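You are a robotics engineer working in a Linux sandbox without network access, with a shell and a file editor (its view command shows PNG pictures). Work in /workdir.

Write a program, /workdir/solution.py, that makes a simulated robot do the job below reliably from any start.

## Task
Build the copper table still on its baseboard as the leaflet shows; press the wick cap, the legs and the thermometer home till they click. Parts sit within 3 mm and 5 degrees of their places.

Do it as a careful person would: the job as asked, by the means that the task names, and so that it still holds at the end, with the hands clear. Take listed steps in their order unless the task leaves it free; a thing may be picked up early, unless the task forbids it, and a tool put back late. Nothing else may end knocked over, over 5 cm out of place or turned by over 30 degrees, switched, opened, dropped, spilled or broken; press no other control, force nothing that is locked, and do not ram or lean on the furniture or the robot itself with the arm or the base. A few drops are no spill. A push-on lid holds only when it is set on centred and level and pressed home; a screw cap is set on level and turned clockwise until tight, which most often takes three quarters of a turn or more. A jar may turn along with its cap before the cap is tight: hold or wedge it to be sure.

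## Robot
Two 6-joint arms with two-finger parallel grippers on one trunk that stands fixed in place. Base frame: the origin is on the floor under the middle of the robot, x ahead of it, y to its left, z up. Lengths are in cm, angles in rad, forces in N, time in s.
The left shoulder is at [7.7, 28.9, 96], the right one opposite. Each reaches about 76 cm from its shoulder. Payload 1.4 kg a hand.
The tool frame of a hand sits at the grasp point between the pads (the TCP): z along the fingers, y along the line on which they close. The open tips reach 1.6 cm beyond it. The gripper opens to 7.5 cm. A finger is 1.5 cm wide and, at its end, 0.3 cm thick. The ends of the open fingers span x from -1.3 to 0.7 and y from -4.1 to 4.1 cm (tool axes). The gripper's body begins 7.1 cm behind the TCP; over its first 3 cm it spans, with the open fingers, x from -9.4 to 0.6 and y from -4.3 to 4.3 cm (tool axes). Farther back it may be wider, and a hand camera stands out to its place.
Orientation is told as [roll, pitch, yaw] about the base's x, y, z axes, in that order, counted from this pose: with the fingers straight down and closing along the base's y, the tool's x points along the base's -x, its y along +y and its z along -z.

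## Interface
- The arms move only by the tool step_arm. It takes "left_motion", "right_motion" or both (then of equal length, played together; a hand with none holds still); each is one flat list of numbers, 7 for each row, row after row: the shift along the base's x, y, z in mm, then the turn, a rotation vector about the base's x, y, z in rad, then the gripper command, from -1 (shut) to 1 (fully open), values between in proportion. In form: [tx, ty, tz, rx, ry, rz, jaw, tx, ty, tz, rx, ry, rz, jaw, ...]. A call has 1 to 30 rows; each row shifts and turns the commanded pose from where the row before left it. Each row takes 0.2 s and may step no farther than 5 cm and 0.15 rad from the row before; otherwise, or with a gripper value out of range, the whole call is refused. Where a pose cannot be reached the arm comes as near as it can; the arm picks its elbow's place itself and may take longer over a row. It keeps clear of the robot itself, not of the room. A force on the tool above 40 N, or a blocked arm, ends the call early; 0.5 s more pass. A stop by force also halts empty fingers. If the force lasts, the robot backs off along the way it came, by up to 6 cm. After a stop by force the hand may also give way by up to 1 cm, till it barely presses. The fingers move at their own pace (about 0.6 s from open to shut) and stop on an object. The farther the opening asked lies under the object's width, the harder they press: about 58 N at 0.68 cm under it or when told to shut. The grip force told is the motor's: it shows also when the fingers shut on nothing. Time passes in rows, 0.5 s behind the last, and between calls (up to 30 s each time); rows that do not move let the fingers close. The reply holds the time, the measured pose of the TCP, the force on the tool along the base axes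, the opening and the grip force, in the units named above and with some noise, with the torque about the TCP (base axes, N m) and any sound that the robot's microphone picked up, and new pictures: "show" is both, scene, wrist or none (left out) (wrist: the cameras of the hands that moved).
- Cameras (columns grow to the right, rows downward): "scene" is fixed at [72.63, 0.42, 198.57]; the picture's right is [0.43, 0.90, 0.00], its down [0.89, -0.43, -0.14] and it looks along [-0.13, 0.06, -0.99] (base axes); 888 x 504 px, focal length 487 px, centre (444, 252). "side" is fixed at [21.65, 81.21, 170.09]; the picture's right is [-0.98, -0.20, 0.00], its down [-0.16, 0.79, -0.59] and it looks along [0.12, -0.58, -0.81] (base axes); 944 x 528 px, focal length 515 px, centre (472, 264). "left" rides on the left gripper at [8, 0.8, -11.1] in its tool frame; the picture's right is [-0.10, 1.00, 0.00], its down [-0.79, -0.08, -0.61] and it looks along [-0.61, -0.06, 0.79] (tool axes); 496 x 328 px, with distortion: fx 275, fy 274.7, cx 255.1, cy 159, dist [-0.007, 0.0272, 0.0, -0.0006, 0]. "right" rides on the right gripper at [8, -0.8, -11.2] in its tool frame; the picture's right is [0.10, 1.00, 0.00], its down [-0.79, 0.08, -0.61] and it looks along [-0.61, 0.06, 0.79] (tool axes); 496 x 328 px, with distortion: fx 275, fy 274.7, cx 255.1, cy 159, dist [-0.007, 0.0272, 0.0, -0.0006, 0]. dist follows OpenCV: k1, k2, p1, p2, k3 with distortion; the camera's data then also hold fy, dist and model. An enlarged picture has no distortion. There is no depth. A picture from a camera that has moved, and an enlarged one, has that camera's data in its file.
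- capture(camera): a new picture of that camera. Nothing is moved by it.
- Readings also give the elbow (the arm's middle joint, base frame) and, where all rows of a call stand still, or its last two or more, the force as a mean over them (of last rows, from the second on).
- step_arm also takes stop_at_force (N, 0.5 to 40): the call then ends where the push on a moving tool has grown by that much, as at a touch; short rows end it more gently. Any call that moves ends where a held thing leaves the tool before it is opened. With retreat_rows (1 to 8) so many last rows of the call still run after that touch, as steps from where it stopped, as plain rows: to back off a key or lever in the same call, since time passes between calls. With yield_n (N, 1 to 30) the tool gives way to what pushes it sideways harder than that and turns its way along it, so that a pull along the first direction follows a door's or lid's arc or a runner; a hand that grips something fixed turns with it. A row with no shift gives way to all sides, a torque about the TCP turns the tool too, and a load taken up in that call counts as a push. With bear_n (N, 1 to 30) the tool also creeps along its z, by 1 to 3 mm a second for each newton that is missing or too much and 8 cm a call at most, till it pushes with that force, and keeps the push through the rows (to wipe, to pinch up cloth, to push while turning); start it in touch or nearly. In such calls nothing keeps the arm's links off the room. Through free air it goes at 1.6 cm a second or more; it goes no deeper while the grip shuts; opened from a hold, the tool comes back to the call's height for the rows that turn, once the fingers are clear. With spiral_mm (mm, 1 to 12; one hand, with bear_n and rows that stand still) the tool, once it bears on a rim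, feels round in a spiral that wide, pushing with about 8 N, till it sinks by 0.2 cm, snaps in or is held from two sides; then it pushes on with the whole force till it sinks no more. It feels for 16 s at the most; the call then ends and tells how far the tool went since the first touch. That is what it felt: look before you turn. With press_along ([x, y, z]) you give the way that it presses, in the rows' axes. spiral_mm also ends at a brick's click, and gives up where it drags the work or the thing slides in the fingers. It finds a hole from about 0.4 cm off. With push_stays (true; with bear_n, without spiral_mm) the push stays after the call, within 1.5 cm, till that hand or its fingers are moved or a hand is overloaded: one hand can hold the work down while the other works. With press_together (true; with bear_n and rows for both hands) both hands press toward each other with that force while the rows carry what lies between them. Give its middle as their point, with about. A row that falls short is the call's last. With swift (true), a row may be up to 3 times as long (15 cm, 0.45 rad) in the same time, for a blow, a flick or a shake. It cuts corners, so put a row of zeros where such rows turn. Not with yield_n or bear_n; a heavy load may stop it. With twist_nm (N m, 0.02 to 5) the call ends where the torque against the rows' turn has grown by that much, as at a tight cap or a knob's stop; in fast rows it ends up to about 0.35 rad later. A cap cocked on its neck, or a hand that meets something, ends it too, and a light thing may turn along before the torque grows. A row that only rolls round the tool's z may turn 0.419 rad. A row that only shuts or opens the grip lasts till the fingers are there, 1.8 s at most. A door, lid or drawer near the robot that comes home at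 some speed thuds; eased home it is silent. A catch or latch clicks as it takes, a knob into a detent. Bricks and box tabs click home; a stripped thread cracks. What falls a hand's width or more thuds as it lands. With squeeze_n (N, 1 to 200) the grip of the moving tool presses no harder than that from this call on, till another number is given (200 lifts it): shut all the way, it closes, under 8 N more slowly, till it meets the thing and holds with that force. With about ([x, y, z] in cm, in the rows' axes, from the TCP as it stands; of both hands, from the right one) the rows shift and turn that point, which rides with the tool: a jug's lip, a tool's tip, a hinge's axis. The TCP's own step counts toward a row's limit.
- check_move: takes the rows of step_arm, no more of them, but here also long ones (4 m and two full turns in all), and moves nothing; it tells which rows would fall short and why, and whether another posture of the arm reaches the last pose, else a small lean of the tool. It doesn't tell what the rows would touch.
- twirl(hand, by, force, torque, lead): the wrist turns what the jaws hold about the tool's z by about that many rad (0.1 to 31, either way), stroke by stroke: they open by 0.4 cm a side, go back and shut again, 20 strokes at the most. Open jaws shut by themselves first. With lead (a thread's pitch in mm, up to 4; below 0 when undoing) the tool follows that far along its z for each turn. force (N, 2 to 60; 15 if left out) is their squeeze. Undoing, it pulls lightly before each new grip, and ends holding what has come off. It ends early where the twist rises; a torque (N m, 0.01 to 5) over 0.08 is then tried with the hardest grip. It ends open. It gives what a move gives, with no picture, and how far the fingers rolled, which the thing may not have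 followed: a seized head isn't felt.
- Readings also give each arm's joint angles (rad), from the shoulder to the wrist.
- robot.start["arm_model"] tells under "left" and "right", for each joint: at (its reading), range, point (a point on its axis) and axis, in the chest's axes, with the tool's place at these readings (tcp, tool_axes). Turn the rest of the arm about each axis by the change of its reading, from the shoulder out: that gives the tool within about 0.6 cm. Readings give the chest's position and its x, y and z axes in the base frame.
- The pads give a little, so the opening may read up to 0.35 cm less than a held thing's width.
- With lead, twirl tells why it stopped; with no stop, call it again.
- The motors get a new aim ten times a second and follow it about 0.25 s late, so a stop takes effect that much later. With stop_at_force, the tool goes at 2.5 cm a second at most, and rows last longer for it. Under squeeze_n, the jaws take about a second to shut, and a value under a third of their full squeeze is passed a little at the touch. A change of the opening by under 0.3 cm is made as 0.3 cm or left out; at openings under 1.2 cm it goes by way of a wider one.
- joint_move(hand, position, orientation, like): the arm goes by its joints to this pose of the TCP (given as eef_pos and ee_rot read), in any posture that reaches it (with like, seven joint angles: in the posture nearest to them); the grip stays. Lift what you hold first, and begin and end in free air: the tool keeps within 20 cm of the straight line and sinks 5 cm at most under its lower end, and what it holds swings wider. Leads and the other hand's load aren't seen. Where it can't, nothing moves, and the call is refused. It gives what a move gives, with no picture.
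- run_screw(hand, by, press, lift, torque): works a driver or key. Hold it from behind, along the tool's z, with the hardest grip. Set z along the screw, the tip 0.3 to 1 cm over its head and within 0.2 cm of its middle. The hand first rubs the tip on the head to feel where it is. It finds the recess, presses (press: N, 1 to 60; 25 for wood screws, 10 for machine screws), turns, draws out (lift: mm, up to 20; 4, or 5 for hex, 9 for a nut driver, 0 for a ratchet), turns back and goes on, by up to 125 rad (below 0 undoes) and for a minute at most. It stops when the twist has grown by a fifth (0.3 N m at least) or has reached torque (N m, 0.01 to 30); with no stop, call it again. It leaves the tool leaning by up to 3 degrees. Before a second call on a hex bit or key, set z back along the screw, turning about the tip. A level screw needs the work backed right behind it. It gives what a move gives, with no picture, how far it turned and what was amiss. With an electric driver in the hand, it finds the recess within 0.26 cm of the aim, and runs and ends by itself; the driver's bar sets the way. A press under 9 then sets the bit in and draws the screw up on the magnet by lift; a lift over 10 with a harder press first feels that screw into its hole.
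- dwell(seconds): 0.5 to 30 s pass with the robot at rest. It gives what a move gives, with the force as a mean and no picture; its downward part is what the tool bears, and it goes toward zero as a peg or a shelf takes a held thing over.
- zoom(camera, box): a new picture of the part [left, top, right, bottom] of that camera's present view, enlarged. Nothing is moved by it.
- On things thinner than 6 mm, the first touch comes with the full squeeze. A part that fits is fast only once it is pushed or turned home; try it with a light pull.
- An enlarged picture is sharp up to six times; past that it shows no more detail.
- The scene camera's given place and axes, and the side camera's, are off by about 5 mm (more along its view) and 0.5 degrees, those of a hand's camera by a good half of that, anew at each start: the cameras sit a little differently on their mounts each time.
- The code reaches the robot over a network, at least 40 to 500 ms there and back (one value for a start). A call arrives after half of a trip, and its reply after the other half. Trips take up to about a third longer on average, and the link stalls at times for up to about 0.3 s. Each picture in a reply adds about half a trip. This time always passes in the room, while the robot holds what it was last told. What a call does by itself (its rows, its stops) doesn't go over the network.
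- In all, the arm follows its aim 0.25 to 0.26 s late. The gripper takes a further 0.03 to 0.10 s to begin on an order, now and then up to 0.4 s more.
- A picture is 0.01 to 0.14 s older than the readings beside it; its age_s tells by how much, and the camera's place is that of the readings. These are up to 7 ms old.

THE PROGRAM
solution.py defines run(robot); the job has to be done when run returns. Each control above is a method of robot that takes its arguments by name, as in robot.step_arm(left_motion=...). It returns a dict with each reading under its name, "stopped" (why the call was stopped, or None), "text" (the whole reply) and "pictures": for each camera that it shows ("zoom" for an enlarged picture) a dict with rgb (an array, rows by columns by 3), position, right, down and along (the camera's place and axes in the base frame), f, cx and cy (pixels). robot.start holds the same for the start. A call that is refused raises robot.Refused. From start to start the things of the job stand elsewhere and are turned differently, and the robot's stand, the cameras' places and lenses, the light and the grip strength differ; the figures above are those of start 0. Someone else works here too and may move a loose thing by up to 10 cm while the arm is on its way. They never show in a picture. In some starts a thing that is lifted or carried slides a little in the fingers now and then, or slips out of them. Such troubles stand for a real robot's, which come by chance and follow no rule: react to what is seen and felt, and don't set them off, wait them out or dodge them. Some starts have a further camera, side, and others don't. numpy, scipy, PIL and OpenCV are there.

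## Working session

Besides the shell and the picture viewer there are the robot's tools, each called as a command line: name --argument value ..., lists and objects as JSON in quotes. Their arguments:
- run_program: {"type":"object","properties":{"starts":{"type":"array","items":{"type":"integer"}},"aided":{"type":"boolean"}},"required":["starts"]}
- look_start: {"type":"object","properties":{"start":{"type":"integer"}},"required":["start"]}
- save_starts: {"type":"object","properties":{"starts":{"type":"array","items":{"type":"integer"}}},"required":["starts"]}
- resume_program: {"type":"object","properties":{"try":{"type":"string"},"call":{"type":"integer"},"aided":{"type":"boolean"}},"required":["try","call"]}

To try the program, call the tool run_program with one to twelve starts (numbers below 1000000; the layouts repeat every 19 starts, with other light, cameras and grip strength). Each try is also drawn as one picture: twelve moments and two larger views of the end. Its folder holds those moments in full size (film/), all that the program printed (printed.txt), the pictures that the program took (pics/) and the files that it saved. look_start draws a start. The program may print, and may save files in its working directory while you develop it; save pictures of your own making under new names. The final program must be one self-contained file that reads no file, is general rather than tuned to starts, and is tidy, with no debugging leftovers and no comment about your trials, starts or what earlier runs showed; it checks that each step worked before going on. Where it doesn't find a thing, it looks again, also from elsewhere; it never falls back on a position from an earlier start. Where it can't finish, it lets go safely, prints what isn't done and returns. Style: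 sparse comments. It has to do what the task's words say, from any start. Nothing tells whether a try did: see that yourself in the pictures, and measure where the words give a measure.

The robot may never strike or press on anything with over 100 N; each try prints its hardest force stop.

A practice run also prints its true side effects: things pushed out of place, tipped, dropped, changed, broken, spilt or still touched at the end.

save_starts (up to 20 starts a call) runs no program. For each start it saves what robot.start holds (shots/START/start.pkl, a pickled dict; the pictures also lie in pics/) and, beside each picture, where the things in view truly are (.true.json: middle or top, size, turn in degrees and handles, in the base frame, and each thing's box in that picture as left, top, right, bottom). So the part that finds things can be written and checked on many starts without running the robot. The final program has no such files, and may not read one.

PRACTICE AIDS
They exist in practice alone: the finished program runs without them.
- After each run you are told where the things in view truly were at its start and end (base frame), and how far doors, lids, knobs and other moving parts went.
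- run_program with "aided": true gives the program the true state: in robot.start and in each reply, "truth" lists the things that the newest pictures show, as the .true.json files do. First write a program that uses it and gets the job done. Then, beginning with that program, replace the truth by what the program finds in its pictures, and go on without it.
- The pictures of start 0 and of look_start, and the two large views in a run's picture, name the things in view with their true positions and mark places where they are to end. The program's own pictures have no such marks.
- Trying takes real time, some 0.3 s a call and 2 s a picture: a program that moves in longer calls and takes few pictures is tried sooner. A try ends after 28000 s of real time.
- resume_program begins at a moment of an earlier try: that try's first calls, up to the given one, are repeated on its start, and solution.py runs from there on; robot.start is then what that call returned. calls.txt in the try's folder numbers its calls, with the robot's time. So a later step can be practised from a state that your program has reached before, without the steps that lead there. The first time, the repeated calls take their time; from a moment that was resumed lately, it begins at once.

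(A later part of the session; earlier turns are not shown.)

```bash
cd /workdir; cat src/c_parts.py src/d_view.py
```

```text
# ---------------------------------------------------------------- the kit, as the leaflet draws it

TABLE = 74.0
BOARD_TOP, BURNER_X, PEDESTAL_X, GLASS_X = 1.8, -8.5, 4.5, 11.8
THIRDS = [5.8 * np.array([np.cos(a), np.sin(a)]) for a in np.radians([90, 210, 330])]
PEGS = (-9.25, -5.75, -2.25)


def slab(length, width, low, high, round_off):
    corners, b = [(1, 1), (-1, 1), (-1, -1), (1, -1), (1, 1)], round_off
    levels = ((b, low), (0, low + b), (0, high - b), (b, high))
    body = Hull([(x * (length - u), y * (width - u), z) for x, y in corners[:4] for u, z in levels])
    return [body] + [Tube([(x * (length - b), y * (width - b), z) for x, y in corners], b) for z in (high - b, low + b)]


def hole(radius, z, at):
    return hoop(radius, radius + 0.01, z - 0.02, z + 0.002, at, skip=(0, 1, 2))


def baseboard():
    t = BOARD_TOP
    socket = [(0.53, t), (0.845, t), (0.845, 3.21), (0.625, 3.21), (0.53, 3.07)]
    return Shape(*slab(15.98, 7.48, 0.2, t, 0.28),
                 hoop(2.8, 2.96, t, 2.42, (BURNER_X, 0)), hoop(2.14, 2.29, t, 2.32, (GLASS_X, 0)),
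                 Lathe([(0, t), (3.38, t), (3.38, 8.03), (0, 8.03)], (PEDESTAL_X, 0), skip=(2,)),
                 hoop(2.98, 3.38, 8.03, 8.87, (PEDESTAL_X, 0), notch=0.23),
                 *[Lathe(socket, p + [BURNER_X, 0], skip=(0, 4)) for p in THIRDS], grain=0.35)


def worm():
    u, turns = np.linspace(0, 1, 7)[:-1], 23.62
    ease = u + 0.78 * u * (1 - u)
    a = np.r_[2.27 * (u - 1), np.linspace(0, turns, 53), turns + 2.27 * (1 - u[::-1])]
    r = 2.37 * np.r_[ease, np.ones(53), ease[::-1]]
    z = np.r_[2.29 + 0.39 * u, np.linspace(2.68, 6.87, 53), 7.28 - 0.41 * u[::-1]]
    funnel = [(0, 7.05), (0.25, 7.05), (0.9, 8.12), (0.94, 8.12), (0.94, 9.7), (0.85, 9.7), (0.52, 9.2), (0.52, 8.2), (0, 8.2)]
    return Shape(Tube(np.r_[[[0, 0, 0]], np.c_[r * np.cos(a), r * np.sin(a), z]], 0.282), Lathe(funnel, skip=(2, 7)))


SHAPES = {
    "baseboard": baseboard(),
    "block": Shape(*slab(11.25, 3, 0, 2.2, 0.15), *[hole(0.57, 2.2, (x, 0)) for x in PEGS]),
    "rest": Shape(box((-4.3, -4.3, 0), (4.3, 4.3, 0.55)), box((-4.3, -4.3, 0.55), (-3.2, 4.3, 1.8)), box((3.2, -4.3, 0.55), (4.3, 4.3, 1.8))),
    "leaflet": Shape(Hull([(x, y + d, z) for x in (-21.1, 21.1) for y, z in ((0, 0.1), (15.15, 26.4)) for d in (0, 0.3)],
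                          [(0, 2), (4, 6), (0, 4), (2, 6)]), box((-21, 0.4, 0), (21, 19.3, 0.2), False), grain=0.7),
    "burner": Shape(Lathe([(0, 0), (2.6, 0), (2.6, 2.12), (2.12, 2.76), (1, 2.76), (1, 3.45), (0.91, 3.6), (0, 3.6)])),
    "cap": Shape(Lathe([(0, 1.1), (1.02, 1.1), (1.02, 0), (1.35, 0), (1.35, 1.39), (1.06, 1.6), (0.4, 1.6), (0.4, 2.04),
                        (0.375, 2.04), (0.375, 2.6), (0, 2.6)], skip=(1, 5), lines=[(1.355, 1.39)])),
    "leg": Shape(Lathe([(0, 0), (0.5, 0), (0.5, 9), (0.29, 9), (0.29, 9.6), (0.1, 10), (0, 10)])),
    "ring": Shape(hoop(4.5, 6.8, 0, 0.3), *[hole(0.405, 0.3, p) for p in THIRDS]),
    "boiler": Shape(Lathe([(0, 0), (3.38, 0), (4.05, 0.5), (4.4, 2.55), (4.75, 2.55), (4.75, 2.95), (4.47, 2.95), (4.53, 4),
                           (4.3, 5), (3.6, 6), (2.5, 6.75), (2.5, 8.8), (2.44, 8.8), (2.44, 6.8), (0, 1)], skip=(3, 10, 12, 13))),
    "sieve": Shape(Lathe([(0, 0), (2.02, 0), (2.29, 0.44), (2.29, 3.42), (2.56, 3.42), (2.56, 3.56), (2.2, 3.56), (2.2, 0.2),
                          (0.2, 0.2), (0.2, 4.26), (0.635, 4.26), (0.635, 5.4), (0.5, 5.6), (0, 5.6)])),
    "glass": Shape(Lathe([(0, 0), (1.9, 0), (1.9, 4.6), (1.72, 4.6), (1.72, 0.32), (0, 0.32)], clear=True,
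                         lines=[(1.92, 1.34), (1.92, 2.46), (1.92, 3.58)])),
    "cooler": Shape(Lathe([(0, 0), (2.87, 0), (2.87, 7.56), (2.9, 7.56), (2.9, 7.8), (2.82, 7.8), (2.82, 0.2), (0, 0.2)], skip=(2,)),
                    Tube([(2.8, 0, 0.71), (5.8, 0, 0.69), (6.55, 0, 0.38)], 0.28)),
    "coil": worm(),
    "head": Shape(Lathe([(0, 3), (2.6, 1.2), (2.6, 0), (2.82, 0), (2.82, 1.39), (3.43, 2.3), (3.74, 3.3), (3.59, 4.3), (3.03, 5.3),
                         (2.01, 6.3), (1.18, 7.3), (1.08, 8), (1.08, 9.29), (0.27, 9.29), (0.27, 8), (0, 8)], skip=(1, 14)),
                  Tube([(0.8, 0, 7.9), (3.73, 0, 9.05), (7.2, 0, 9.2), (10.71, 0, 7.41), (12.64, 0, 4.7), (13, 0, 3.15), (13, 0, 0)], 0.457)),
    "thermometer": Shape(Lathe([(0, 0), (0.1, 0), (0.233, 0.4), (0.233, 3.67), (0.69, 3.67), (0.69, 4.47), (1.8, 4.47), (1.8, 5.5), (0, 5.5)])),
}

# ---------------------------------------------------------------- pictures

def camera_pose(pic):
    u, _, v = np.linalg.svd(np.c_[pic["right"], pic["down"], pic["along"]])
    return pose(pic["position"], u @ v)


class View:
    """An undistorted picture; T is the camera's pose."""

    def __init__(self, pic, T=None):
        self.T = camera_pose(pic) if T is None else T
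        self.rgb, self.f = np.ascontiguousarray(pic["rgb"]), float(pic["f"])
        self.c = np.array([pic["cx"], pic["cy"]]) - 0.5
        self.size = np.array(self.rgb.shape[1::-1])
        if pic.get("dist") is not None:
            K = np.array([[self.f, 0, self.c[0]], [0, self.f, self.c[1]], [0, 0, 1]])
            lens = K * [[1, 1, 1], [1, pic.get("fy", self.f) / self.f, 1], [1, 1, 1]]
            maps = cv2.initUndistortRectifyMap(lens, np.array(pic["dist"], float), None, K, tuple(self.size), cv2.CV_32F)
            self.rgb = cv2.remap(self.rgb, *maps, cv2.INTER_CUBIC, borderMode=cv2.BORDER_REPLICATE)
        self._slopes = None

    @property
    def eye(self):
        return self.T[:3, 3]

    @property
    def slopes(self):
        if self._slopes is None:
            lab = cv2.cvtColor(self.rgb.astype(np.float32) / 255, cv2.COLOR_RGB2Lab)
            light = 45 * np.log(lab[..., 0] + 25)
            img = np.dstack([cv2.GaussianBlur(light, (0, 0), 0.7), 1.5 * cv2.GaussianBlur(lab[..., 1:], (0, 0), 1.1)])
            slopes = [cv2.Sobel(img, cv2.CV_32F, 1 - k, k, scale=0.125) for k in (0, 1)]
            grain = max(0.12, float(np.median(norm(slopes[0][::5, ::5], axis=2))))
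            self._slopes = [s / grain for s in slopes]
        return self._slopes

    def project(self, P):
        Q = apply(inv(self.T), P)
        return self.c + self.f * Q[..., :2] / np.maximum(Q[..., 2:], 0.5)

    def rays(self, uv):
        q = (np.asarray(uv, float) - self.c) / self.f
        return np.concatenate([q, np.ones_like(q[..., :1])], -1) @ self.T[:3, :3].T

    def on_plane(self, uv, z):
        d = self.rays(uv)
        return self.eye + d * ((z - self.eye[2]) / np.minimum(d[..., 2:], -0.02))

    def holds(self, uv, margin=3):
        return ((uv > margin) & (uv < self.size - 1 - margin)).all(-1)

    def outline(self, shape, T, others=(), spacing=5):
        """Visible edge points of a shape, their pixels and their normals in the picture."""
        step = spacing * norm(apply(T, shape.centre) - self.eye) / self.f
        P, D = shape.edges(T, self.eye, step)
        uv = self.project(P)
        keep = self.holds(uv)
        for other, To in others:
            keep[keep] = ~other.hides(To, P[keep], self.eye)
        P, D, uv = P[keep], D[keep], uv[keep]
        return P, uv, unit(self.project(P + 0.01 * D) - uv)[:, ::-1] * [1, -1]

    def edges_near(self, uv, n, reach, most=4):
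        """Offsets along the normals at which the picture has an edge, and how clear each is (0 to 1)."""
        s, t = np.arange(-reach - 1, reach + 2.0), n[:, ::-1] * [1, -1]
        at = uv[:, None, None] + s[:, None, None] * n[:, None, None] + np.array([[-2], [0], [2]]) * t[:, None, None]
        grid = at.reshape(len(uv), -1, 2).astype(np.float32)
        gx, gy = (cv2.remap(g, grid, None, cv2.INTER_LINEAR).reshape(*at.shape[:3], 3).mean(2) for g in self.slopes)
        across = norm(gx * n[:, None, :1] + gy * n[:, None, 1:], axis=2)
        along = norm(gx * t[:, None, :1] + gy * t[:, None, 1:], axis=2)
        a, b, c = across[:, :-2], across[:, 1:-1], across[:, 2:]
        strength = np.where((b > a) & (b >= c), np.maximum(b - 1.5 * along[:, 1:-1] - 0.7, 0), 0)
        offset = s[1:-1] + np.clip(0.5 * (a - c) / np.minimum(a - 2 * b + c, -1e-6), -0.5, 0.5)
        best = np.argsort(-strength, axis=1)[:, :most]
        strength = np.take_along_axis(strength, best, 1)
        return np.take_along_axis(offset, best, 1), strength / (strength + 3)

    def pull(self, P, n, about):
        """Pixels along n that the points move for a shift and for a turn about a point."""
        Q = apply(inv(self.T), P)
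        g = self.f / Q[:, 2:] * np.c_[n, -(n * Q[:, :2]).sum(1) / Q[:, 2]] @ self.T[:3, :3].T
        return np.c_[g, np.cross(P - about, g)]

    def around(self, point, radius):
        """The part of the picture that shows the room round a point."""
        uv, half = self.project(point), 1.3 * radius * self.f / norm(point - self.eye) + 10
        lo = np.clip(uv - half, 0, self.size - 24).astype(int)
        hi = np.clip(uv + half, lo + 24, self.size).astype(int)
        cx, cy = self.c + 0.5 - lo
        return View(dict(rgb=self.rgb[lo[1]:hi[1], lo[0]:hi[0]], f=self.f, cx=cx, cy=cy), self.T)

    def smaller(self, k):
        size = (self.size / k).astype(int)
        rgb = cv2.resize(self.rgb[:int(size[1] * k), :int(size[0] * k)], tuple(size), interpolation=cv2.INTER_AREA)
        cx, cy = (self.c + 0.5) / k
        return View(dict(rgb=rgb, f=self.f / k, cx=cx, cy=cy), self.T)

    def edge_maps(self, pad):
        """For each of 12 directions, how much more of such an edge lies at a pixel than round about."""
        gx, gy = self.slopes
        xx, xy, yy = (cv2.GaussianBlur((a * b).sum(2), (0, 0), 0.8) for a, b in ((gx, gx), (gx, gy), (gy, gy)))
        maps = []
        for a in np.arange(12) * np.pi / 12:
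            across = np.maximum(xx * np.cos(a) ** 2 + xy * np.sin(2 * a) + yy * np.sin(a) ** 2, 0).astype(np.float32)
            m = np.maximum(np.sqrt(across) - 1.3 * np.sqrt(np.abs(xx + yy - across)), 0)
            m = cv2.GaussianBlur(m / (m + 3), (0, 0), 0.8)
            maps.append(np.pad(m - 0.7 * cv2.blur(m, (15, 15)), pad))
        return maps


def slide(maps, pad, uv, n, window):
    """The edge score of an outline at every shift of up to `window` pixels."""
    total = np.zeros((2 * window + 1,) * 2, np.float32)
    bins = np.round(heading(n) / (np.pi / 12)).astype(int) % 12
    for (u, v), b in zip(np.round(uv).astype(int) + pad - window, bins):
        total += maps[b][v:v + 2 * window + 1, u:u + 2 * window + 1]
    return total


def peaks(score, count, apart):
    top = np.flatnonzero(score >= cv2.dilate(score, np.ones((2 * apart + 1,) * 2, np.uint8)))
    top = top[np.argsort(-score.flat[top])[:count]]
    return [(score.flat[i], np.array(np.unravel_index(i, score.shape)[::-1])) for i in top]


def belief(shift, turn, axes=np.eye(3)):
    """An information matrix from the doubts in place (cm) and turn (degrees) along the given axes."""
    axes = np.kron(np.eye(2), axes)
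    return axes @ np.diag(np.r_[np.ones(3) * shift, np.ones(3) * turn * DEG] ** -2.0) @ axes.T


class Fit:
    """Moves a group of shapes, rigidly tied to the pose T, onto the edges in the pictures."""

    def __init__(self, views, group, T, prior, others=(), gates=(10, 5, 3), mean=None):
        mean = T if mean is None else mean
        for reach in gates:
            J, offsets, clear = [np.zeros((0, 6))], [np.zeros((0, 4))], [np.zeros((0, 4))]
            placed = [(shape, T @ L) for shape, L in group]
            for view in views:
                for i, (shape, Ts) in enumerate(placed):
                    P, uv, n = view.outline(shape, Ts, placed[:i] + placed[i + 1:] + list(others))
                    if len(P):
                        o, w = view.edges_near(uv, n, reach + 1)
                        J.append(view.pull(P, n, T[:3, 3])), offsets.append(o), clear.append(w)
            J, offsets, clear = map(np.concatenate, (J, offsets, clear))
            d, away = np.zeros(6), gap(mean, T)
            for sigma in np.geomspace(reach * 0.6, max(0.8, reach * 0.2), 7):
                miss = offsets - (J @ d)[:, None]
                w = clear * np.exp(-0.5 * (miss / sigma) ** 2)
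                w /= 0.15 + w.sum(1, keepdims=True)
                trust = 0.15 / max(sigma, 1) ** 2
                self.info = trust * (J.T * w.sum(1)) @ J
                d += 1.3 * np.linalg.solve(self.info + prior, trust * J.T @ (w * miss).sum(1) - prior @ (away + d))
            T = nudged(T, d)
        near = (clear * np.exp(-0.5 * ((offsets - (J @ d)[:, None]) / 1.0) ** 2)).max(1)
        self.T, self.count, self.total = T, len(near), near.sum()
        self.score = self.total / max(self.count, 20)
        self.strain = gap(mean, T) @ prior @ gap(mean, T)


def hunt(view, maps, group, guesses, window, others=()):
    """Slides each guessed pose over the picture; gives the best as (score, guess, pixel shift)."""
    pad, found = (len(maps[0]) - view.size[1]) // 2, []
    for T in guesses:
        placed = [(shape, T @ L) for shape, L in group]
        lines = [view.outline(*placed[i], placed[:i] + placed[i + 1:] + list(others), 3) for i in range(len(placed))]
        uv, n = (np.concatenate([line[k] for line in lines]) for k in (1, 2))
        if len(uv) > 10:
            score = slide(maps, pad, uv, n, window) / np.sqrt(len(uv))
            found += [(s, T, at - window) for s, at in peaks(score, 3, 2)]
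    return sorted(found, key=lambda c: -c[0])


def seek(views, group, T, prior, others=(), guesses=None):
    """A fit that may start further off than the edges lie apart."""
    doubt, (shape, L) = np.linalg.inv(prior), group[0]
    centre, starts, small = apply(T @ L, shape.centre), [T], []
    for view in views:
        J = view.pull(np.array([centre, centre]), np.eye(2), T[:3, 3])
        spread = 3 * np.sqrt(np.linalg.eigvalsh(J @ doubt @ J.T)[1])
        k = float(np.clip(min(spread / 15, shape.radius * view.f / norm(centre - view.eye) / 35), 1, 4))
        small.append(view.smaller(k))
        window = int(min(spread / k, 150)) + 2
        for _, guess, shift in hunt(small[-1], small[-1].edge_maps(window), group, guesses or [T], window, others)[:3 if guesses else 2]:
            start = nudged(guess, doubt @ J.T @ np.linalg.solve(J @ doubt @ J.T + np.eye(2), shift * k))
            if guess is not T or norm(shift) > 2.5:
                starts.append(start)
    if len(starts) > 1:
        fits = [Fit(small, group, start, prior, others, (6, 4), T) for start in starts]
        starts = [max(fits, key=lambda fit: fit.total - 0.3 * fit.strain).T]
    return Fit(views, group, starts[0], prior, others, (10, 5, 3), T)
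```

```bash
cd /workdir; cat src/e_kin.py src/f_arm.py
```

```text
# ---------------------------------------------------------------- the arms' geometry

HANDS = ("left", "right")
DOWN = np.diag([-1.0, 1, -1])
ROOT = {"left": np.array([6.0, 30, 96]), "right": np.array([6.0, -30, 96])}
UPPER, FORE, CRANK, WRIST, SHOULDER = 26.4, 25.224, 0.2402, 7.4, 2.0
TIP, PAD = np.array([4.4, 0, 16.61]), np.array([0, 0, 0.6])
LOW = np.array([-2.5, -1.53, 0.04, -1.535, -1.535, -2.059])
HIGH = np.array([2.5, 2.05, 3.05, 1.535, 1.535, 2.059])


def tool(yaw, lean=0.0, roll=0.0):
    """Tool axes: the camera looks toward `yaw`, and the fingers lean forward from straight down."""
    yaw, lean, roll = np.broadcast_arrays(yaw, lean, roll)
    return Rotation.from_euler("xyz", np.stack([roll, -lean, yaw], -1)).as_matrix() @ DOWN


def chain(hand, q):
    """The tool's pose, and a point on each joint's axis with that axis."""
    h, a, b, c, t, r = np.moveaxis(np.asarray(q, float), -1, 0)[..., None]
    out, side = np.cos(h) * EX + np.sin(h) * EY, np.cos(h) * EY - np.sin(h) * EX
    ray = lambda angle: out * np.sin(angle) + EZ * np.cos(angle)
    shoulder = ROOT[hand] + SHOULDER * out
    elbow = shoulder + UPPER * ray(a)
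    wrist = elbow + FORE * ray(a + b - CRANK)
    d, up = ray(a + b + c), ray(a + b + c - np.pi / 2)
    centre = wrist + WRIST * d
    z, y = d * np.cos(t) + side * np.sin(t), side * np.cos(t) - d * np.sin(t)
    x = y * np.sin(r) - up * np.cos(r)
    R = np.stack([x, np.cross(z, x), z], -1)
    points = np.stack([ROOT[hand] + 0 * out, shoulder, elbow, wrist, centre, centre], -2)
    return pose(centre + R @ TIP, R), points, np.stack([EZ + 0 * out, side, side, side, up, z], -2)


def forward(hand, q):
    return chain(hand, q)[0]


def inverse(hand, T):
    """Joint angles for tool poses, and how far (rad) they stay from the limits; below 0 is out of reach."""
    x, z = T[..., :3, 0], T[..., :3, 2]
    dot = lambda u, v: (u * v).sum(-1)
    C = T[..., :3, 3] - T[..., :3, :3] @ TIP - ROOT[hand]
    h = heading(C)
    out, side = np.stack([np.cos(h), np.sin(h), 0 * h], -1), np.stack([-np.sin(h), np.cos(h), 0 * h], -1)
    t = np.arcsin(np.clip(dot(z, side), -1, 1))
    pitch = np.arctan2(dot(z, out), z[..., 2]) % (2 * np.pi)
    u, w = dot(C, out) - SHOULDER - WRIST * np.sin(pitch), C[..., 2] - WRIST * np.cos(pitch)
    span = np.hypot(u, w)
    bend = np.arccos(np.clip((span ** 2 - UPPER ** 2 - FORE ** 2) / (2 * UPPER * FORE), -1, 1))
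    a = np.arctan2(u, w) - np.arctan2(FORE * np.sin(bend), UPPER + FORE * np.cos(bend))
    up = EZ * np.sin(pitch)[..., None] - out * np.cos(pitch)[..., None]
    r = np.arctan2(dot(x, np.cross(up, z)), -dot(x, up))
    q = np.stack([h, a, bend + CRANK, pitch - a - bend - CRANK, t, r], -1)
    slack = np.minimum(np.minimum(q - LOW, HIGH - q).min(-1), (UPPER + FORE - 0.3 - span) / 12)
    return q, np.minimum(slack, (dot(C, out) - 8) / 20)


def read_pose(reply, hand):
    return pose(reply[hand + "_eef_pos"], Rotation.from_euler("xyz", reply[hand + "_ee_rot"]).as_matrix() @ DOWN)


# ---------------------------------------------------------------- cameras and arms

# For each joint: the dead band of its friction and the slack of its gears (rad), and its stiffness (N m / rad).
FRICTION = np.array([2.7, 9, 6.3, 4.5, 4, 3.6]) * 1e-3
SLACK = np.array([2.4, 0.5, 0.3, 0.2, 0.5, 0.7]) * 1e-3
STIFF = np.array([76, 76, 76, 11, 9.5, 9.5])
OPEN = 7.5


class Mishap(Exception):
    """A step did not go as meant."""


class Link:
    """The robot, its newest readings and the clicks that it has heard."""

    def __init__(self, robot):
        self.robot, self.start, self.readings, self.clicks = robot, robot.start, dict(robot.start), 0

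    def call(self, control, **arguments):
        try:
            reply = getattr(self.robot, control)(**arguments)
        except self.robot.Refused as refusal:
            raise Mishap("a call was refused: %s" % refusal)
        self.clicks += any(line.startswith("heard") and ("snap" in line or "click" in line) for line in reply["text"].splitlines())
        if control == "step_arm":
            self.readings.update(reply)
        return reply


class Camera:
    """A fixed camera; `drift` corrects its given place."""

    def __init__(self, link, name):
        self.link, self.name, self.drift = link, name, np.eye(4)
        self.lens = View(link.start["pictures"][name])

    def placed(self, given=None):
        return self.drift @ self.lens.T

    def zoom(self, lo, hi):
        pic = self.link.call("zoom", camera=self.name, box=[int(x) for x in (*lo, *hi)])["pictures"]["zoom"]
        return View(pic, self.placed(camera_pose(pic)))

    def look(self, point, radius):
        """An enlarged picture of the room round a point."""
        lens, p = self.lens, apply(inv(self.placed()), point)
        depth = max(p[2], 1.0)
        half = lens.size * np.clip(radius * lens.f * norm(p) / depth ** 2 / lens.size[1], 1 / 12, 0.5)
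        middle = np.clip(lens.c + lens.f * p[:2] / depth, half, lens.size - half)
        return self.zoom(middle - half, middle + half)


def sag(q):
    """How far the links bend under their own weight, unseen by the motors."""
    upper, fore, hand = np.moveaxis(np.sin(np.cumsum(q[..., 1:4], -1) - [0, CRANK, CRANK]), -1, 0)
    sideways = 0.3 * np.sin(q[..., 4]) * np.cos(q[..., 1:4].sum(-1) - CRANK)
    return DEG * np.stack([0 * hand, 0.43 * upper + 0.26 * (fore - 1), 0.36 * (fore - 1) + 0.15 * hand, 0.6 * hand, sideways, 0 * hand], -1)


class Arm(Camera):
    """Works in true poses: `bias`, `mount` and `drift` correct what the motors and the camera's data tell.

    `lead` is how far each joint's command is ahead of its motor, `loose` how far its link is.
    """

    def __init__(self, link, name):
        super().__init__(link, name)
        self.jaw, self.load, self.stand = OPEN, None, np.eye(4)
        self.bias, self.lead, self.loose = np.zeros((3, 6))
        self.mount = self.given_mount = inv(read_pose(link.start, name)) @ self.lens.T

    def motors(self, given=None):
        read = read_pose(self.link.readings, self.name) if given is None else given @ inv(self.given_mount)
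        return inverse(self.name, read)[0]

    def true(self, raw):
        return raw + self.bias + sag(raw)

    def raw(self, q):
        return q - self.bias - sag(q - self.bias)

    @property
    def q(self):
        return self.true(self.motors() + self.loose)

    @property
    def T(self):
        return self.drift @ forward(self.name, self.q)

    @property
    def width(self):
        return self.link.readings[self.name + "_grip_width"]

    def placed(self, given=None):
        return self.drift @ forward(self.name, self.true(self.motors(given) + self.loose)) @ self.mount

    def solve(self, T):
        q, slack = inverse(self.name, inv(self.drift) @ T)
        raw = self.raw(q)
        stretch = np.minimum(slack + 0.02, (raw[..., 2] - CRANK - 0.12) / 4)
        return q, np.minimum(stretch, np.minimum(raw - LOW, HIGH - raw).min(-1))

    def send(self, aims, **options):
        """One row for each set of joint commands."""
        for i in range(0, len(aims), 30):
            before, part = self.motors(), aims[i:i + 30]
            poses = forward(self.name, np.vstack([before + self.lead, part]))
            rows = np.c_[gap(poses[:-1], poses[1:]) * [10, 10, 10, 1, 1, 1], np.full(len(part), self.jaw / 3.75 - 1)]
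            stopped = self.link.call("step_arm", **{self.name + "_motion": rows.ravel().tolist()}, **options)["stopped"]
            self.loose = np.clip(self.loose + before - self.motors(), -SLACK, SLACK)
            self.lead = np.zeros(6) if stopped else part[-1] - self.motors()
            if stopped:
                raise Mishap("the %s arm was stopped: %s" % (self.name, stopped))

    def play(self, path, free=True):
        """One row for each posture; a joint that turns back is first led across its dead band."""
        path, band, before = np.vstack([self.q, path]), FRICTION + SLACK, self.motors()
        sides = [np.clip((self.lead - self.loose) / band, -1, 1)]
        for d in np.diff(path, axis=0):
            sides.append(np.clip(sides[-1] + d / 0.003, -1, 1))
        if (np.abs(self.lead) > 0.035).any():
            self.steer(before + FRICTION * sides[0])
        self.send((self.raw(path) + band * np.array(sides))[1:])
        if free:
            far, moved = np.ptp(path, axis=0) > 0.03, self.motors() - before
            self.loose = np.where(far, -SLACK * sides[-1], self.loose)
            self.lead = np.where(np.abs(moved) > 0.0015, FRICTION * np.sign(moved), np.clip(self.lead, -FRICTION, FRICTION))
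            self.lead = np.where(far, FRICTION * sides[-1], self.lead)

    def steer(self, aim):
        start = self.motors() + self.lead
        self.send(np.linspace(start, aim, int(np.abs(aim - start).max() / 0.02) + 3)[1:])

    def line(self, T, free=True):
        start = self.T
        d = gap(start, T)
        n = int(max(norm(d[:3]) / 1.0, norm(d[3:]) / 0.06)) + 1
        q, slack = self.solve(np.array([nudged(start, d * (i + 1) / n) for i in range(n)]))
        if slack.min() < -0.03:
            raise Mishap("a pose is out of the %s arm's reach" % self.name)
        self.play(q, free)

    def reach(self, T, within=0.1, tries=4):
        """Goes straight to a pose, then takes out what the soft joints leave."""
        for _ in range(tries):
            d = gap(self.T, T)
            if norm(d[:3]) < within and norm(d[3:]) < 0.08 * within:
                break
            self.line(nudged(self.T, d * (1 if norm(d[:3]) > 0.3 else 0.8)))

    def lower(self, T, step):
        """Goes down to a pose in short steps, or until something holds the hand up."""
        high = self.T[2, 3] - T[2, 3]
        for left in np.linspace(high, 0, int(abs(high) / step) + 2)[1:]:
            self.line(shifted(T, left * EZ), False)
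            lag = self.T[2, 3] - T[2, 3] - left
            if lag > 0.4:
                return False
            if lag < 0.12:
                self.lead = np.clip(self.lead, -FRICTION, FRICTION)
        return True

    def bear(self, T, force):
        """Pushes straight down at a pose: each joint is led on by as much as its share of the force bends it."""
        q = self.solve(T)[0]
        tool_pose, points, axes = chain(self.name, q)
        bend = (np.cross(apply(tool_pose, PAD) - points, -force * EZ) * axes).sum(1) / 100 / STIFF
        self.steer(self.raw(q) + bend + np.clip(bend, -FRICTION, FRICTION))

    def follow(self, postures):
        """Goes through the postures, easing into and out of each."""
        path, u = [self.q], np.linspace(0, 1, 40)
        for q in postures:
            T = forward(self.name, path[-1] + np.outer(u, q - path[-1]))
            d = gap(T[:-1], T[1:])
            rows = np.r_[0, np.cumsum(np.maximum(norm(d[:, :3], axis=1) / 4.0, norm(d[:, 3:], axis=1) / 0.12))]
            pace = np.r_[0.4, np.ones(int(rows[-1])), 0.45, 0.15]
            path += list(path[-1] + np.outer(np.interp(np.cumsum(pace) / pace.sum() * rows[-1], rows, u), q - path[-1]))
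        self.play(path[1:])

    def grip(self, width, **options):
        self.jaw = float(np.clip(width, 0, OPEN))
        self.send(np.tile(self.motors() + self.lead, (4, 1)), **options)
        if self.load is None:
            self.lead = np.clip(self.lead, -FRICTION, FRICTION)
```

```bash
cd /workdir; cat src/g_room.py src/h_plan.py src/h_survey.py
```

```text
# ---------------------------------------------------------------- things, and the room between them

class Body:
    """A thing whose pose is kept relative to what carries it."""

    def __init__(self, kind, T, parent=None):
        self.kind, self.shape = kind, SHAPES[kind]
        self.put(T, parent)

    def put(self, T, parent=None):
        self.parent, self.local = parent, T if parent is None else inv(parent.T) @ T

    @property
    def T(self):
        return self.local if self.parent is None else self.parent.T @ self.local

    @property
    def centre(self):
        return apply(self.T, self.shape.centre)


def solids(bodies):
    return [(body.shape, body.T) for body in bodies]


def finger_section(z):
    """How thick a finger is, and where its back edge lies."""
    return (np.interp(z, [-7.1, -4.3, -1.5, -0.8, 1.6], [2.65, 1.84, 0.67, 0.55, 0.3]),
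            np.interp(z, [-5.5, -4.3, 1.6], [-9.4, -5.8, -0.7]))


def finger_balls():
    for z in (1.45, 1, 0.5, 0, -0.55, -1.15, -1.8, -2.6, -3.5, -4.6, -6):
        thick, back = finger_section(z)
        for x in np.linspace(back + thick / 2, 0.7 - thick / 2, int((0.7 - back) / max(0.6, 0.8 * thick)) + 2):
            yield from ((x, side * thick / 2, z, thick / 2) for side in (-1, 1))


FINGERS = np.array(list(finger_balls()))
PALM = np.array([(x, y, -8.6, 2) for x in (-7.9, -5.5, -3.2, -0.9) for y in (-2.8, 0, 2.8)]
                + [(-4.4, 0, z, 3.6) for z in (-12, -15, -18)] + [(-8, 0, -13, 2.8)]
                + [(x, 0, -12, 1.5) for x in (0.5, 2.5, 4.5, 6.5)] + [(8.6, y, -11.9, 2.3) for y in (-0.7, 0.7)])
LINKS = np.array([(1 - u, u, 0) for u in np.linspace(0, 1, 7)] + [(0, 0.5, 0.5), (0, 0, 1)])
RADII = np.r_[FINGERS[:, 3], PALM[:, 3], np.full(len(LINKS), 5.3)]
SPREAD = np.outer(np.r_[np.sign(FINGERS[:, 1]), np.zeros(len(PALM))], EY) / 2
GLOBE = unit([p for p in itertools.product(np.linspace(-1, 1, 5), repeat=3) if max(map(abs, p)) == 1])
TRUNK = Shape(box((-10, -44, 80), (16.5, 44, 86.5)), box((-10, -11, 87), (5, 11, 150)), grain=1.5)


def balls(arm, q, width):
    """The middles of spheres that wrap the fingers, the hand and the forearm."""
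    T, joints, _ = chain(arm.name, q)
    hand = np.r_[FINGERS, PALM][:, :3] + np.multiply.outer(width, SPREAD)
    return apply(arm.drift, np.concatenate([apply(T, hand), LINKS @ joints[..., 2:5, :]], -2))


@functools.lru_cache
def gripper(width):
    fingers = [Hull([(x, side * (width / 2 + u), z) for z in span for u in (-0.03, finger_section(z)[0] + 0.08)
                     for x in (0.78, finger_section(z)[1] - 0.08)])
               for side in (-1, 1) for span in ((1.5, -1.5), (-1.5, -5.5, -7.1))]
    return Shape(*fingers, box((-9.4, -4.3, -10.1), (0.6, 4.3, -7.1)), grain=2)


def screens(arm, own=False, q=None, width=None):
    """What an arm hides from a camera."""
    T, joints, _ = chain(arm.name, arm.q if q is None else q)
    out = [(gripper(round(arm.width if width is None else width, 1)), arm.drift @ T)]
    if not own:
        lens = apply(T, [(-4.4, 0, -12), (8, 0, -12), (9, 0, -12)])
        links = Tube(np.r_[joints[1:5], lens[:1]], 4.6)
        out.append((Shape(links, Tube(lens[:2], 0.9), Tube(lens[1:], 2.1), grain=3), arm.drift))
    return out


class Room:
    """Tells how much room an arm has among the given solids and the other arm."""

    def __init__(self, things, other=None, q=None):
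        clouds = [apply(T, shape.cloud) for shape, T in things] + [TRUNK.cloud]
        if other is not None:
            P = balls(other, other.q if q is None else q, other.width)
            wide = RADII[:, None, None] + 1.5
            clouds.append(thinned((P[:, None] + wide * GLOBE).reshape(-1, 3), 1.2))
        self.tree = cKDTree(np.concatenate(clouds), balanced_tree=False, compact_nodes=False)

    def around(self, P, r, most):
        d = self.tree.query(P, distance_upper_bound=np.max(r) + most)[0]
        return np.minimum((np.minimum(d, P[..., 2] - TABLE) - r).min(-1), most)

    def gaps(self, arm, q, width, load=None):
        """The room left round the fingers, round the rest of the arm and round what it carries."""
        P, cuts = balls(arm, q, width), (0, 80, len(FINGERS), len(RADII) - len(LINKS), len(RADII))
        tips, roots, palm, links = (self.around(P[..., a:b, :], RADII[a:b], 2) for a, b in zip(cuts, cuts[1:]))
        carried = 2 + 0 * tips
        if load is not None:
            shape, local = load
            carried = self.around(apply(arm.drift @ forward(arm.name, q) @ local, shape.points), 0.2, 2)
        return np.stack([np.minimum(tips, roots), np.minimum(palm, links), carried], -1)

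    def passes(self, arm, start, end, width, load, least):
        """Whether the straight way between two postures keeps the room asked for, less so near its ends."""
        length = np.abs(end - start) @ [55, 55, 45, 28, 20, 12]
        u = np.linspace(0, 1, int(length / 1.2) + 3)[1:-1, None]
        need = np.minimum(np.minimum(least[0] + 0.1 * u * length, least[1] + 0.1 * (1 - u) * length), least[2])
        q = start + u * (end - start)
        return all((self.gaps(arm, q[k::5], width, load) >= need[k::5]).all() for k in range(min(5, len(q))))

    def route(self, arm, goal, width, load=None):
        """Postures to pass on a clear way to the goal."""
        ends = np.array([arm.q, goal])
        rng = np.random.default_rng(0)
        raised = [q + lift * np.array([0, -1, bend, -bend / 2, 0, 0]) for q in ends for lift in (0.1, 0.2, 0.35, 0.55) for bend in (0, 1)]
        between = ends[0] + rng.uniform(-0.1, 1.1, (90, 1)) * (goal - ends[0]) + rng.normal([0, -0.25, 0.1, 0, 0, 0], 0.25, (90, 6))
        nodes = np.r_[raised, between]
        nodes = nodes[arm.solve(arm.drift @ forward(arm.name, nodes))[1] > 0.03]
        nodes = np.r_[ends, nodes]
        room = self.gaps(arm, nodes, width, load)
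        for wanted in (1.7, 0.9, 0.4):
            least = np.minimum(room - 0.15, wanted)
            cost, known = norm((nodes[:, None] - nodes) * [1.4, 1.4, 1, 0.7, 0.5, 0.4], axis=2) + 0.1, set()
            tight = np.r_[False, False, room[2:].min(1) < wanted]
            cost[tight], cost[:, tight] = np.inf, np.inf
            for _ in range(120):
                far, before = dijkstra(cost, indices=1, return_predecessors=True)
                if np.isinf(far[0]):
                    break
                way = [0]
                while way[-1] != 1:
                    way.append(before[way[-1]])
                for i, j in zip(way, way[1:]):
                    if (i, j) not in known and not self.passes(arm, nodes[i], nodes[j], width, load, (least[i], least[j], wanted)):
                        cost[i, j] = cost[j, i] = np.inf
                        break
                    known.add((i, j))
                else:
                    return nodes[way[1:]]
        raise Mishap("there is no clear way for the %s arm" % arm.name)

# ---------------------------------------------------------------- the steps, and how each part is held

# on, at: its seat; gates: the heights over the seat at which it enters something; turns: in how many turned
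# ways it fits (36 for round parts); pads: (height on its axis, width there, cost) of the places to grip it
Part = collections.namedtuple("Part", "on at gates turns click squeeze pads")
KIT = {
    "burner": Part("baseboard", (BURNER_X, 0, BOARD_TOP), [0.62], 36, False, 200, [(2.0, 5.2, 0)]),
    "cap": Part("burner", (0, 0, 2.76), [0.84], 36, True, 200, [(1.4, 2.7, 0)]),
    "leg": Part("baseboard", (BURNER_X, 0, BOARD_TOP), [1.41], 36, True, 200, [(5, 1, 0), (6.5, 1, 0.1), (8, 1, 0.3)]),
    "ring": Part("baseboard", (BURNER_X, 0, BOARD_TOP + 9), [1.0], 3, False, 200, [(0.45, 2.3, 0)]),
    "boiler": Part("ring", (0, 0, -2.25), [2.55], 36, False, 200, [(8.15, 5, 0)]),
    "sieve": Part("boiler", (0, 0, 5.38), [3.42], 36, False, 200, [(5.1, 1.27, 0)]),
    "glass": Part("baseboard", (GLASS_X, 0, BOARD_TOP), [0.52], 36, False, 25, [(3.4, 3.8, 0)]),
    "cooler": Part("baseboard", (PEDESTAL_X, 0, 8.03), [0.84], 1, False, 200, [(5, 5.74, 0), (6.6, 5.74, 0.1)]),
    "coil": Part("cooler", (0, 0, 0.3), [7.5, 5, 1.6], 36, False, 200, [(9, 1.88, 0), (4.8, 5.3, 2), (0.9, 0.56, 3)]),
    "head": Part("boiler", (0, 0, 7.7), [3.3, 1.1], 1, False, 200, [(8.7, 2.16, 0)]),
    "thermometer": Part("head", (0, 0, 5.62), [3.67], 36, True, 200, [(5, 3.6, 0)]),
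}
Plan = collections.namedtuple("Plan", "cost arm hold width")
TURNS = spin(np.arange(36) * 10 * DEG)
LOOSE = 1.4


@functools.lru_cache
def holds(kind):
    """Tool poses in a part's frame, by hold and by turn about its axis; the widths and costs of the holds."""
    leans = np.arange(-180, 180, 12) if kind in ("coil", "thermometer") else np.arange(-24, 100, 8)
    sides = (-5.65, 5.65) if kind == "ring" else (0,)
    poses, widths, costs = [], [], []
    for (z, width, cost), lean, y in itertools.product(KIT[kind].pads, leans, sides):
        R = tool(0, lean * DEG)
        poses.append(pose([0.3 * (y != 0) * -1, y, z] - R @ PAD, R))
        widths.append(width)
        costs.append(cost + abs(lean - (80 if len(leans) > 20 else 20)) / 80)
    return TURNS @ np.array(poses)[:, None], np.array(widths), np.array(costs)


def opening(width):
    return np.minimum(width + LOOSE, OPEN)


def effort(arm, room, T, width, wanted=True):
    """How awkward each tool pose is for an arm: infinite where it is out of reach or has no room."""
    q, slack = arm.solve(T)
    cost = 7 * np.maximum(0.18 - slack, 0) + 0.3 * np.abs(q[..., 4]) + 0.1 * np.abs(q[..., 5])
    cost = np.where((slack > 0.025) & wanted, cost, np.inf)
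    ok = np.isfinite(cost)
    if room is not None and ok.any():
        fingers, rest, _ = room.gaps(arm, q[ok], np.broadcast_to(width, ok.shape)[ok]).T
        crowd = 2.5 * np.maximum(0.65 - fingers, 0) + 0.6 * np.maximum(1.6 - rest, 0)
        cost[ok] += np.where((fingers > 0.08) & (rest > 0.1), crowd, np.inf)
    return cost


def best_turn(cost, turns):
    """For each hold, the least cost among the turns that leave a part looking the same."""
    return np.tile(cost.reshape(*cost.shape[:-1], turns, -1).min(-2), turns)


def way_out(arm, room, T, width, rise):
    """The shift that takes open fingers clear of a part, if there is one and the hand can also rise."""
    back = -T[:3, 2]
    ways = unit([back, 2 * back + EZ, back + EZ, back + 2.5 * EZ, EZ, back - 0.4 * EZ, EZ]) * np.r_[np.full(6, 4.5), rise][:, None]
    q, slack = arm.solve(shifted(T, ways[:, None] * np.linspace(0.2, 1, 5)[:, None]))
    gaps = room.gaps(arm, q, width)
    score = np.minimum(gaps[..., 0], 0.6).mean(1) + 0.3 * gaps[:, -1, :2].min(1) - 0.02 * np.arange(7)
    ok = (slack.min(1) > 0.01) & (gaps[..., :2].min((1, 2)) > 0.05)
    if slack[-1].min() > 0.01 and gaps[-1, :, 1].min() > 0.05 and ok[:-1].any():
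        return ways[np.argmax(np.where(ok, score, -9)[:-1])]


SIGHT = unit([-0.4, 0, 0.92])


def vantages(arm, room, point, ranges, lowest=0):
    """Postures with room to spare from which a hand's camera has the point in clear view, and where that camera is."""
    yaw, lean, far = np.reshape(np.meshgrid(np.arange(24) * 15 * DEG, np.arange(-12, 73, 12) * DEG, ranges), (3, -1))
    R = tool(yaw, lean)
    eye = point - R @ SIGHT * far[:, None]
    T = pose(eye - R @ arm.mount[:3, 3], R)
    q, slack = arm.solve(T)
    ok = (slack > 0.1) & (np.minimum(T[:, 2, 3], eye[:, 2] - 2) > lowest)
    ok[ok] = room.gaps(arm, q[ok], arm.jaw).min(-1) > 1.9
    return q[ok], eye[ok]

# ---------------------------------------------------------------- finding things on the table

# For each thing, from large to small: a point in its thickest part, and a radius that it covers there from any side.
CORES = {"leaflet": ((0, 3, 5), 3.5), "baseboard": ((0, 0, 1.8), 5), "block": ((0, 0, 2), 2), "ring": ((0, 0, 0), 3),
         "boiler": ((0, 0, 4), 3), "head": ((0, 0, 3.3), 2.3), "cooler": ((0, 0, 4), 2), "coil": ((0, 0, 4.8), 1.3),
         "sieve": ((0, 0, 1.8), 1.4), "burner": ((0, 0, 1.5), 1.4), "thermometer": ((0, 0, 5), 0.3), "cap": ((0, 0, 1), 0.7),
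         "leg": ((0, 0, 5), 0.25), "glass": ((0, 0, 2.3), 0), "rest": ((0, 0, 1), 3)}
ROUND = ("burner", "cap", "leg", "boiler", "sieve", "glass", "thermometer")
ON_SIDE = rot(90 * DEG * EY)


def resting(kind, R):
    """The pose on the table with this turn, with the thing's core over the origin."""
    core = R @ CORES[kind][0]
    return pose([-core[0], -core[1], TABLE - (0 if R[2, 2] == 1 else (SHAPES[kind].cloud @ R[2]).min())], R)


def as_laid_out(kind):
    if kind in ("coil", "thermometer"):
        return [resting(kind, ON_SIDE @ rot(roll * EZ)) for roll in ((0, np.pi) if kind == "coil" else (0,))]
    return [shifted(resting(kind, np.eye(3)), EZ * (1.8 if kind == "ring" else 0))]


@functools.lru_cache
def as_fallen(kind):
    """All the poses in which a part can come to rest."""
    cloud, i = SHAPES[kind].cloud, np.arange(3000)
    z = 1 - (2 * i + 1) / len(i)
    ups = np.r_[[EZ, -EZ], np.c_[np.sqrt(1 - z * z) * np.cos(2.4 * i), np.sqrt(1 - z * z) * np.sin(2.4 * i), z]]
    height = -((cloud[ConvexHull(cloud).vertices] - cloud.mean(0)) @ ups.T).min(0)
    stable, kept = height <= height[cKDTree(ups).query(ups, 25)[1]].min(1), []
    for up in ups[stable][np.argsort(height[stable])]:
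        alike = [abs(np.arccos(u[2]) - np.arccos(up[2])) < 0.25 if kind in ROUND + ("ring", "coil") else u @ up > 0.9 for u in kept]
        if not any(alike):
            kept.append(up)
    return [resting(kind, rot(np.pi * EX) if up[2] == -1 else rot(swing(up, EZ))) for up in kept[:5]]


def doubt_at_rest(T, shift, turn):
    """The belief in the pose of a thing that stands, or lies and may have rolled."""
    if abs(T[2, 2]) > 0.97:
        return belief([shift, shift, 0.12], [0.6, 0.6, turn])
    side = unit(np.cross(EZ, T[:3, 2]))
    doubt = belief([shift, shift, 0.15], [0.6, 3, turn], np.c_[np.cross(side, EZ), side, EZ])
    roll = np.r_[0, 0, 0, T[:3, 2]] * 6 * turn * DEG
    return np.linalg.inv(np.linalg.inv(doubt) + np.outer(roll, roll))


def refine(view, group, T, shift, turn, others, spread=False):
    """The fit of a thing at rest near the pose T. With `spread`, turns about its own axis are tried too."""
    shape = group[0][0]
    F = pose(apply(T, shape.centre))
    L = inv(F) @ T
    guesses = [T @ spin(a) @ inv(L) for a in np.arange(8) * np.pi / 4] if spread else None
    fit = seek([view.around(F[:3, 3], shape.radius + 2 + 3 * shift)], [(s, L @ M) for s, M in group], F,
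               doubt_at_rest(T, shift, turn), others, guesses)
    fit.T = fit.T @ L
    return fit


class Survey:
    """Searches a picture for things that stand out from the table's own colour."""

    def __init__(self, view):
        self.view, self.levels = view, {}
        self.pixel = norm(view.on_plane(view.c, TABLE) - view.eye) / view.f
        self.flat = view.smaller(max(1, 0.15 / self.pixel))
        tint = np.diff(np.log(cv2.GaussianBlur(self.flat.rgb, (0, 0), 1) + 8.0), axis=2)
        uv = self.flat.project(np.reshape(np.mgrid[28:66, -50:51, TABLE:TABLE + 1], (3, -1)).T)
        samples = tint[tuple(uv[self.flat.holds(uv)].astype(int).T[::-1])]
        for _ in range(3):
            colour = np.median(samples, 0)
            samples = samples[norm(samples - colour, axis=1) <= np.percentile(norm(samples - colour, axis=1), 75)]
        bare = cv2.morphologyEx(np.uint8(norm(tint - colour, axis=2) < 0.11), cv2.MORPH_OPEN, np.ones((5, 5)))
        _, labels, stats, _ = cv2.connectedComponentsWithStats(bare)
        self.bare = labels == 1 + np.argmax(stats[1:, cv2.CC_STAT_AREA])
        corners = cv2.convexHull(np.argwhere(self.bare)[:, ::-1].astype(np.int32))
        self.inside = cv2.fillConvexPoly(np.zeros_like(bare), corners, 1) > 0
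        self.table = ConvexHull(self.flat.on_plane(corners[:, 0], TABLE)[:, :2]).equations

    def covered(self, things):
        mask = np.zeros(self.bare.shape, np.uint8)
        for shape, T in things:
            for solid in shape.solids:
                for piece in solid.pieces():
                    cv2.fillConvexPoly(mask, cv2.convexHull(self.flat.project(apply(T, piece)).astype(np.int32)), 1)
        return cv2.dilate(mask, np.ones((5, 5))) > 0

    def spots(self, kind, known, height, apart):
        """Places where a thing's core may be."""
        radius = CORES[kind][1]
        depth = cv2.distanceTransform(np.uint8(~known & ~(self.bare & (radius > 0))), cv2.DIST_L2, 5)
        near = cv2.dilate(np.uint8(self.inside), np.ones((21, 21))) > 0
        uv = np.argwhere(near & (depth > 0))[::3, ::-1]
        P = self.flat.on_plane(uv, height)
        ok = depth[uv[:, 1], uv[:, 0]] * norm(P - self.flat.eye, axis=1) / self.flat.f >= radius
        P = P[ok & self.on_table(P) & (norm(P[:, :2] - [6, 0], axis=1) < 105)] * [1, 1, 0]
        spots = []
        while len(P):
            close = np.abs(P - P[0]).max(1) <= 2 * apart
            close &= np.abs(P - P[close].min(0)).max(1) <= 2 * apart
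            spots.append((P[close].min(0) + P[close].max(0)) / 2)
            P = P[~close] if close.any() else P[1:]
        return spots

    def on_table(self, P, margin=0.5):
        return (P[..., :2] @ self.table[:, :2].T + self.table[:, 2]).max(-1) < margin

    def find(self, kind, rests, others, extras=(), near=None):
        """The best fit of a thing anywhere on the table, or within 14 cm of a point."""
        shape, known, found = SHAPES[kind], self.covered(others), []
        group, pixel = [(shape, np.eye(4)), *extras], np.clip(shape.radius / 30, 0.15, 0.7)
        view, reach = self.view.smaller(max(1, pixel / self.pixel)), max(4, shape.radius / 2)
        window = int(reach / pixel) + 4
        free = np.pad(cv2.resize(np.float32(~known), tuple(view.size), interpolation=cv2.INTER_AREA), window)
        maps = [m * free for m in view.edge_maps(window)]
        for rest in rests:
            core, count = apply(rest, CORES[kind][0]), int(np.clip(2 * shape.radius / pixel, 24, 60))
            if abs(rest[2, 2]) > 0.99 and kind in ROUND + ("ring",):
                count = 1
            for spot in self.spots(kind, known, core[2], reach):
                if near is None or norm((spot - near)[:2]) < 14 + reach:
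                    guesses = pose(spot) @ spin(np.arange(count) * 2 * np.pi / count) @ rest
                    for score, T, shift in hunt(view, maps, group, guesses, window)[:12]:
                        at = view.on_plane(view.project(spot + core) + shift, core[2])
                        found.append((score, shifted(T, at - spot - core)))
        fits, tried = [], []
        for _, T in sorted(found, key=lambda c: -c[0]):
            if len(fits) < 6 and all(norm(gap(T, U) * [1, 1, 1, 3, 3, 3]) > 1.2 for U in tried) and self.stands_out(kind, T, known):
                tried.append(T)
                fits.append(refine(self.view, group, T, 2.5 * pixel, 5, others, kind == "coil"))
        return max(fits, key=lambda fit: fit.total - 0.25 * fit.count, default=None)

    def stands_out(self, kind, T, known):
        uv = self.flat.project(apply(T, SHAPES[kind].points))
        u, v = uv[self.flat.holds(uv)].astype(int).T
        bare = np.mean(self.bare[v, u]) if len(u) and kind != "glass" else 0
        return len(u) > 0 and bare < 0.35 and np.mean(known[v, u]) < 0.6 and self.on_table(apply(T, CORES[kind][0]))
```

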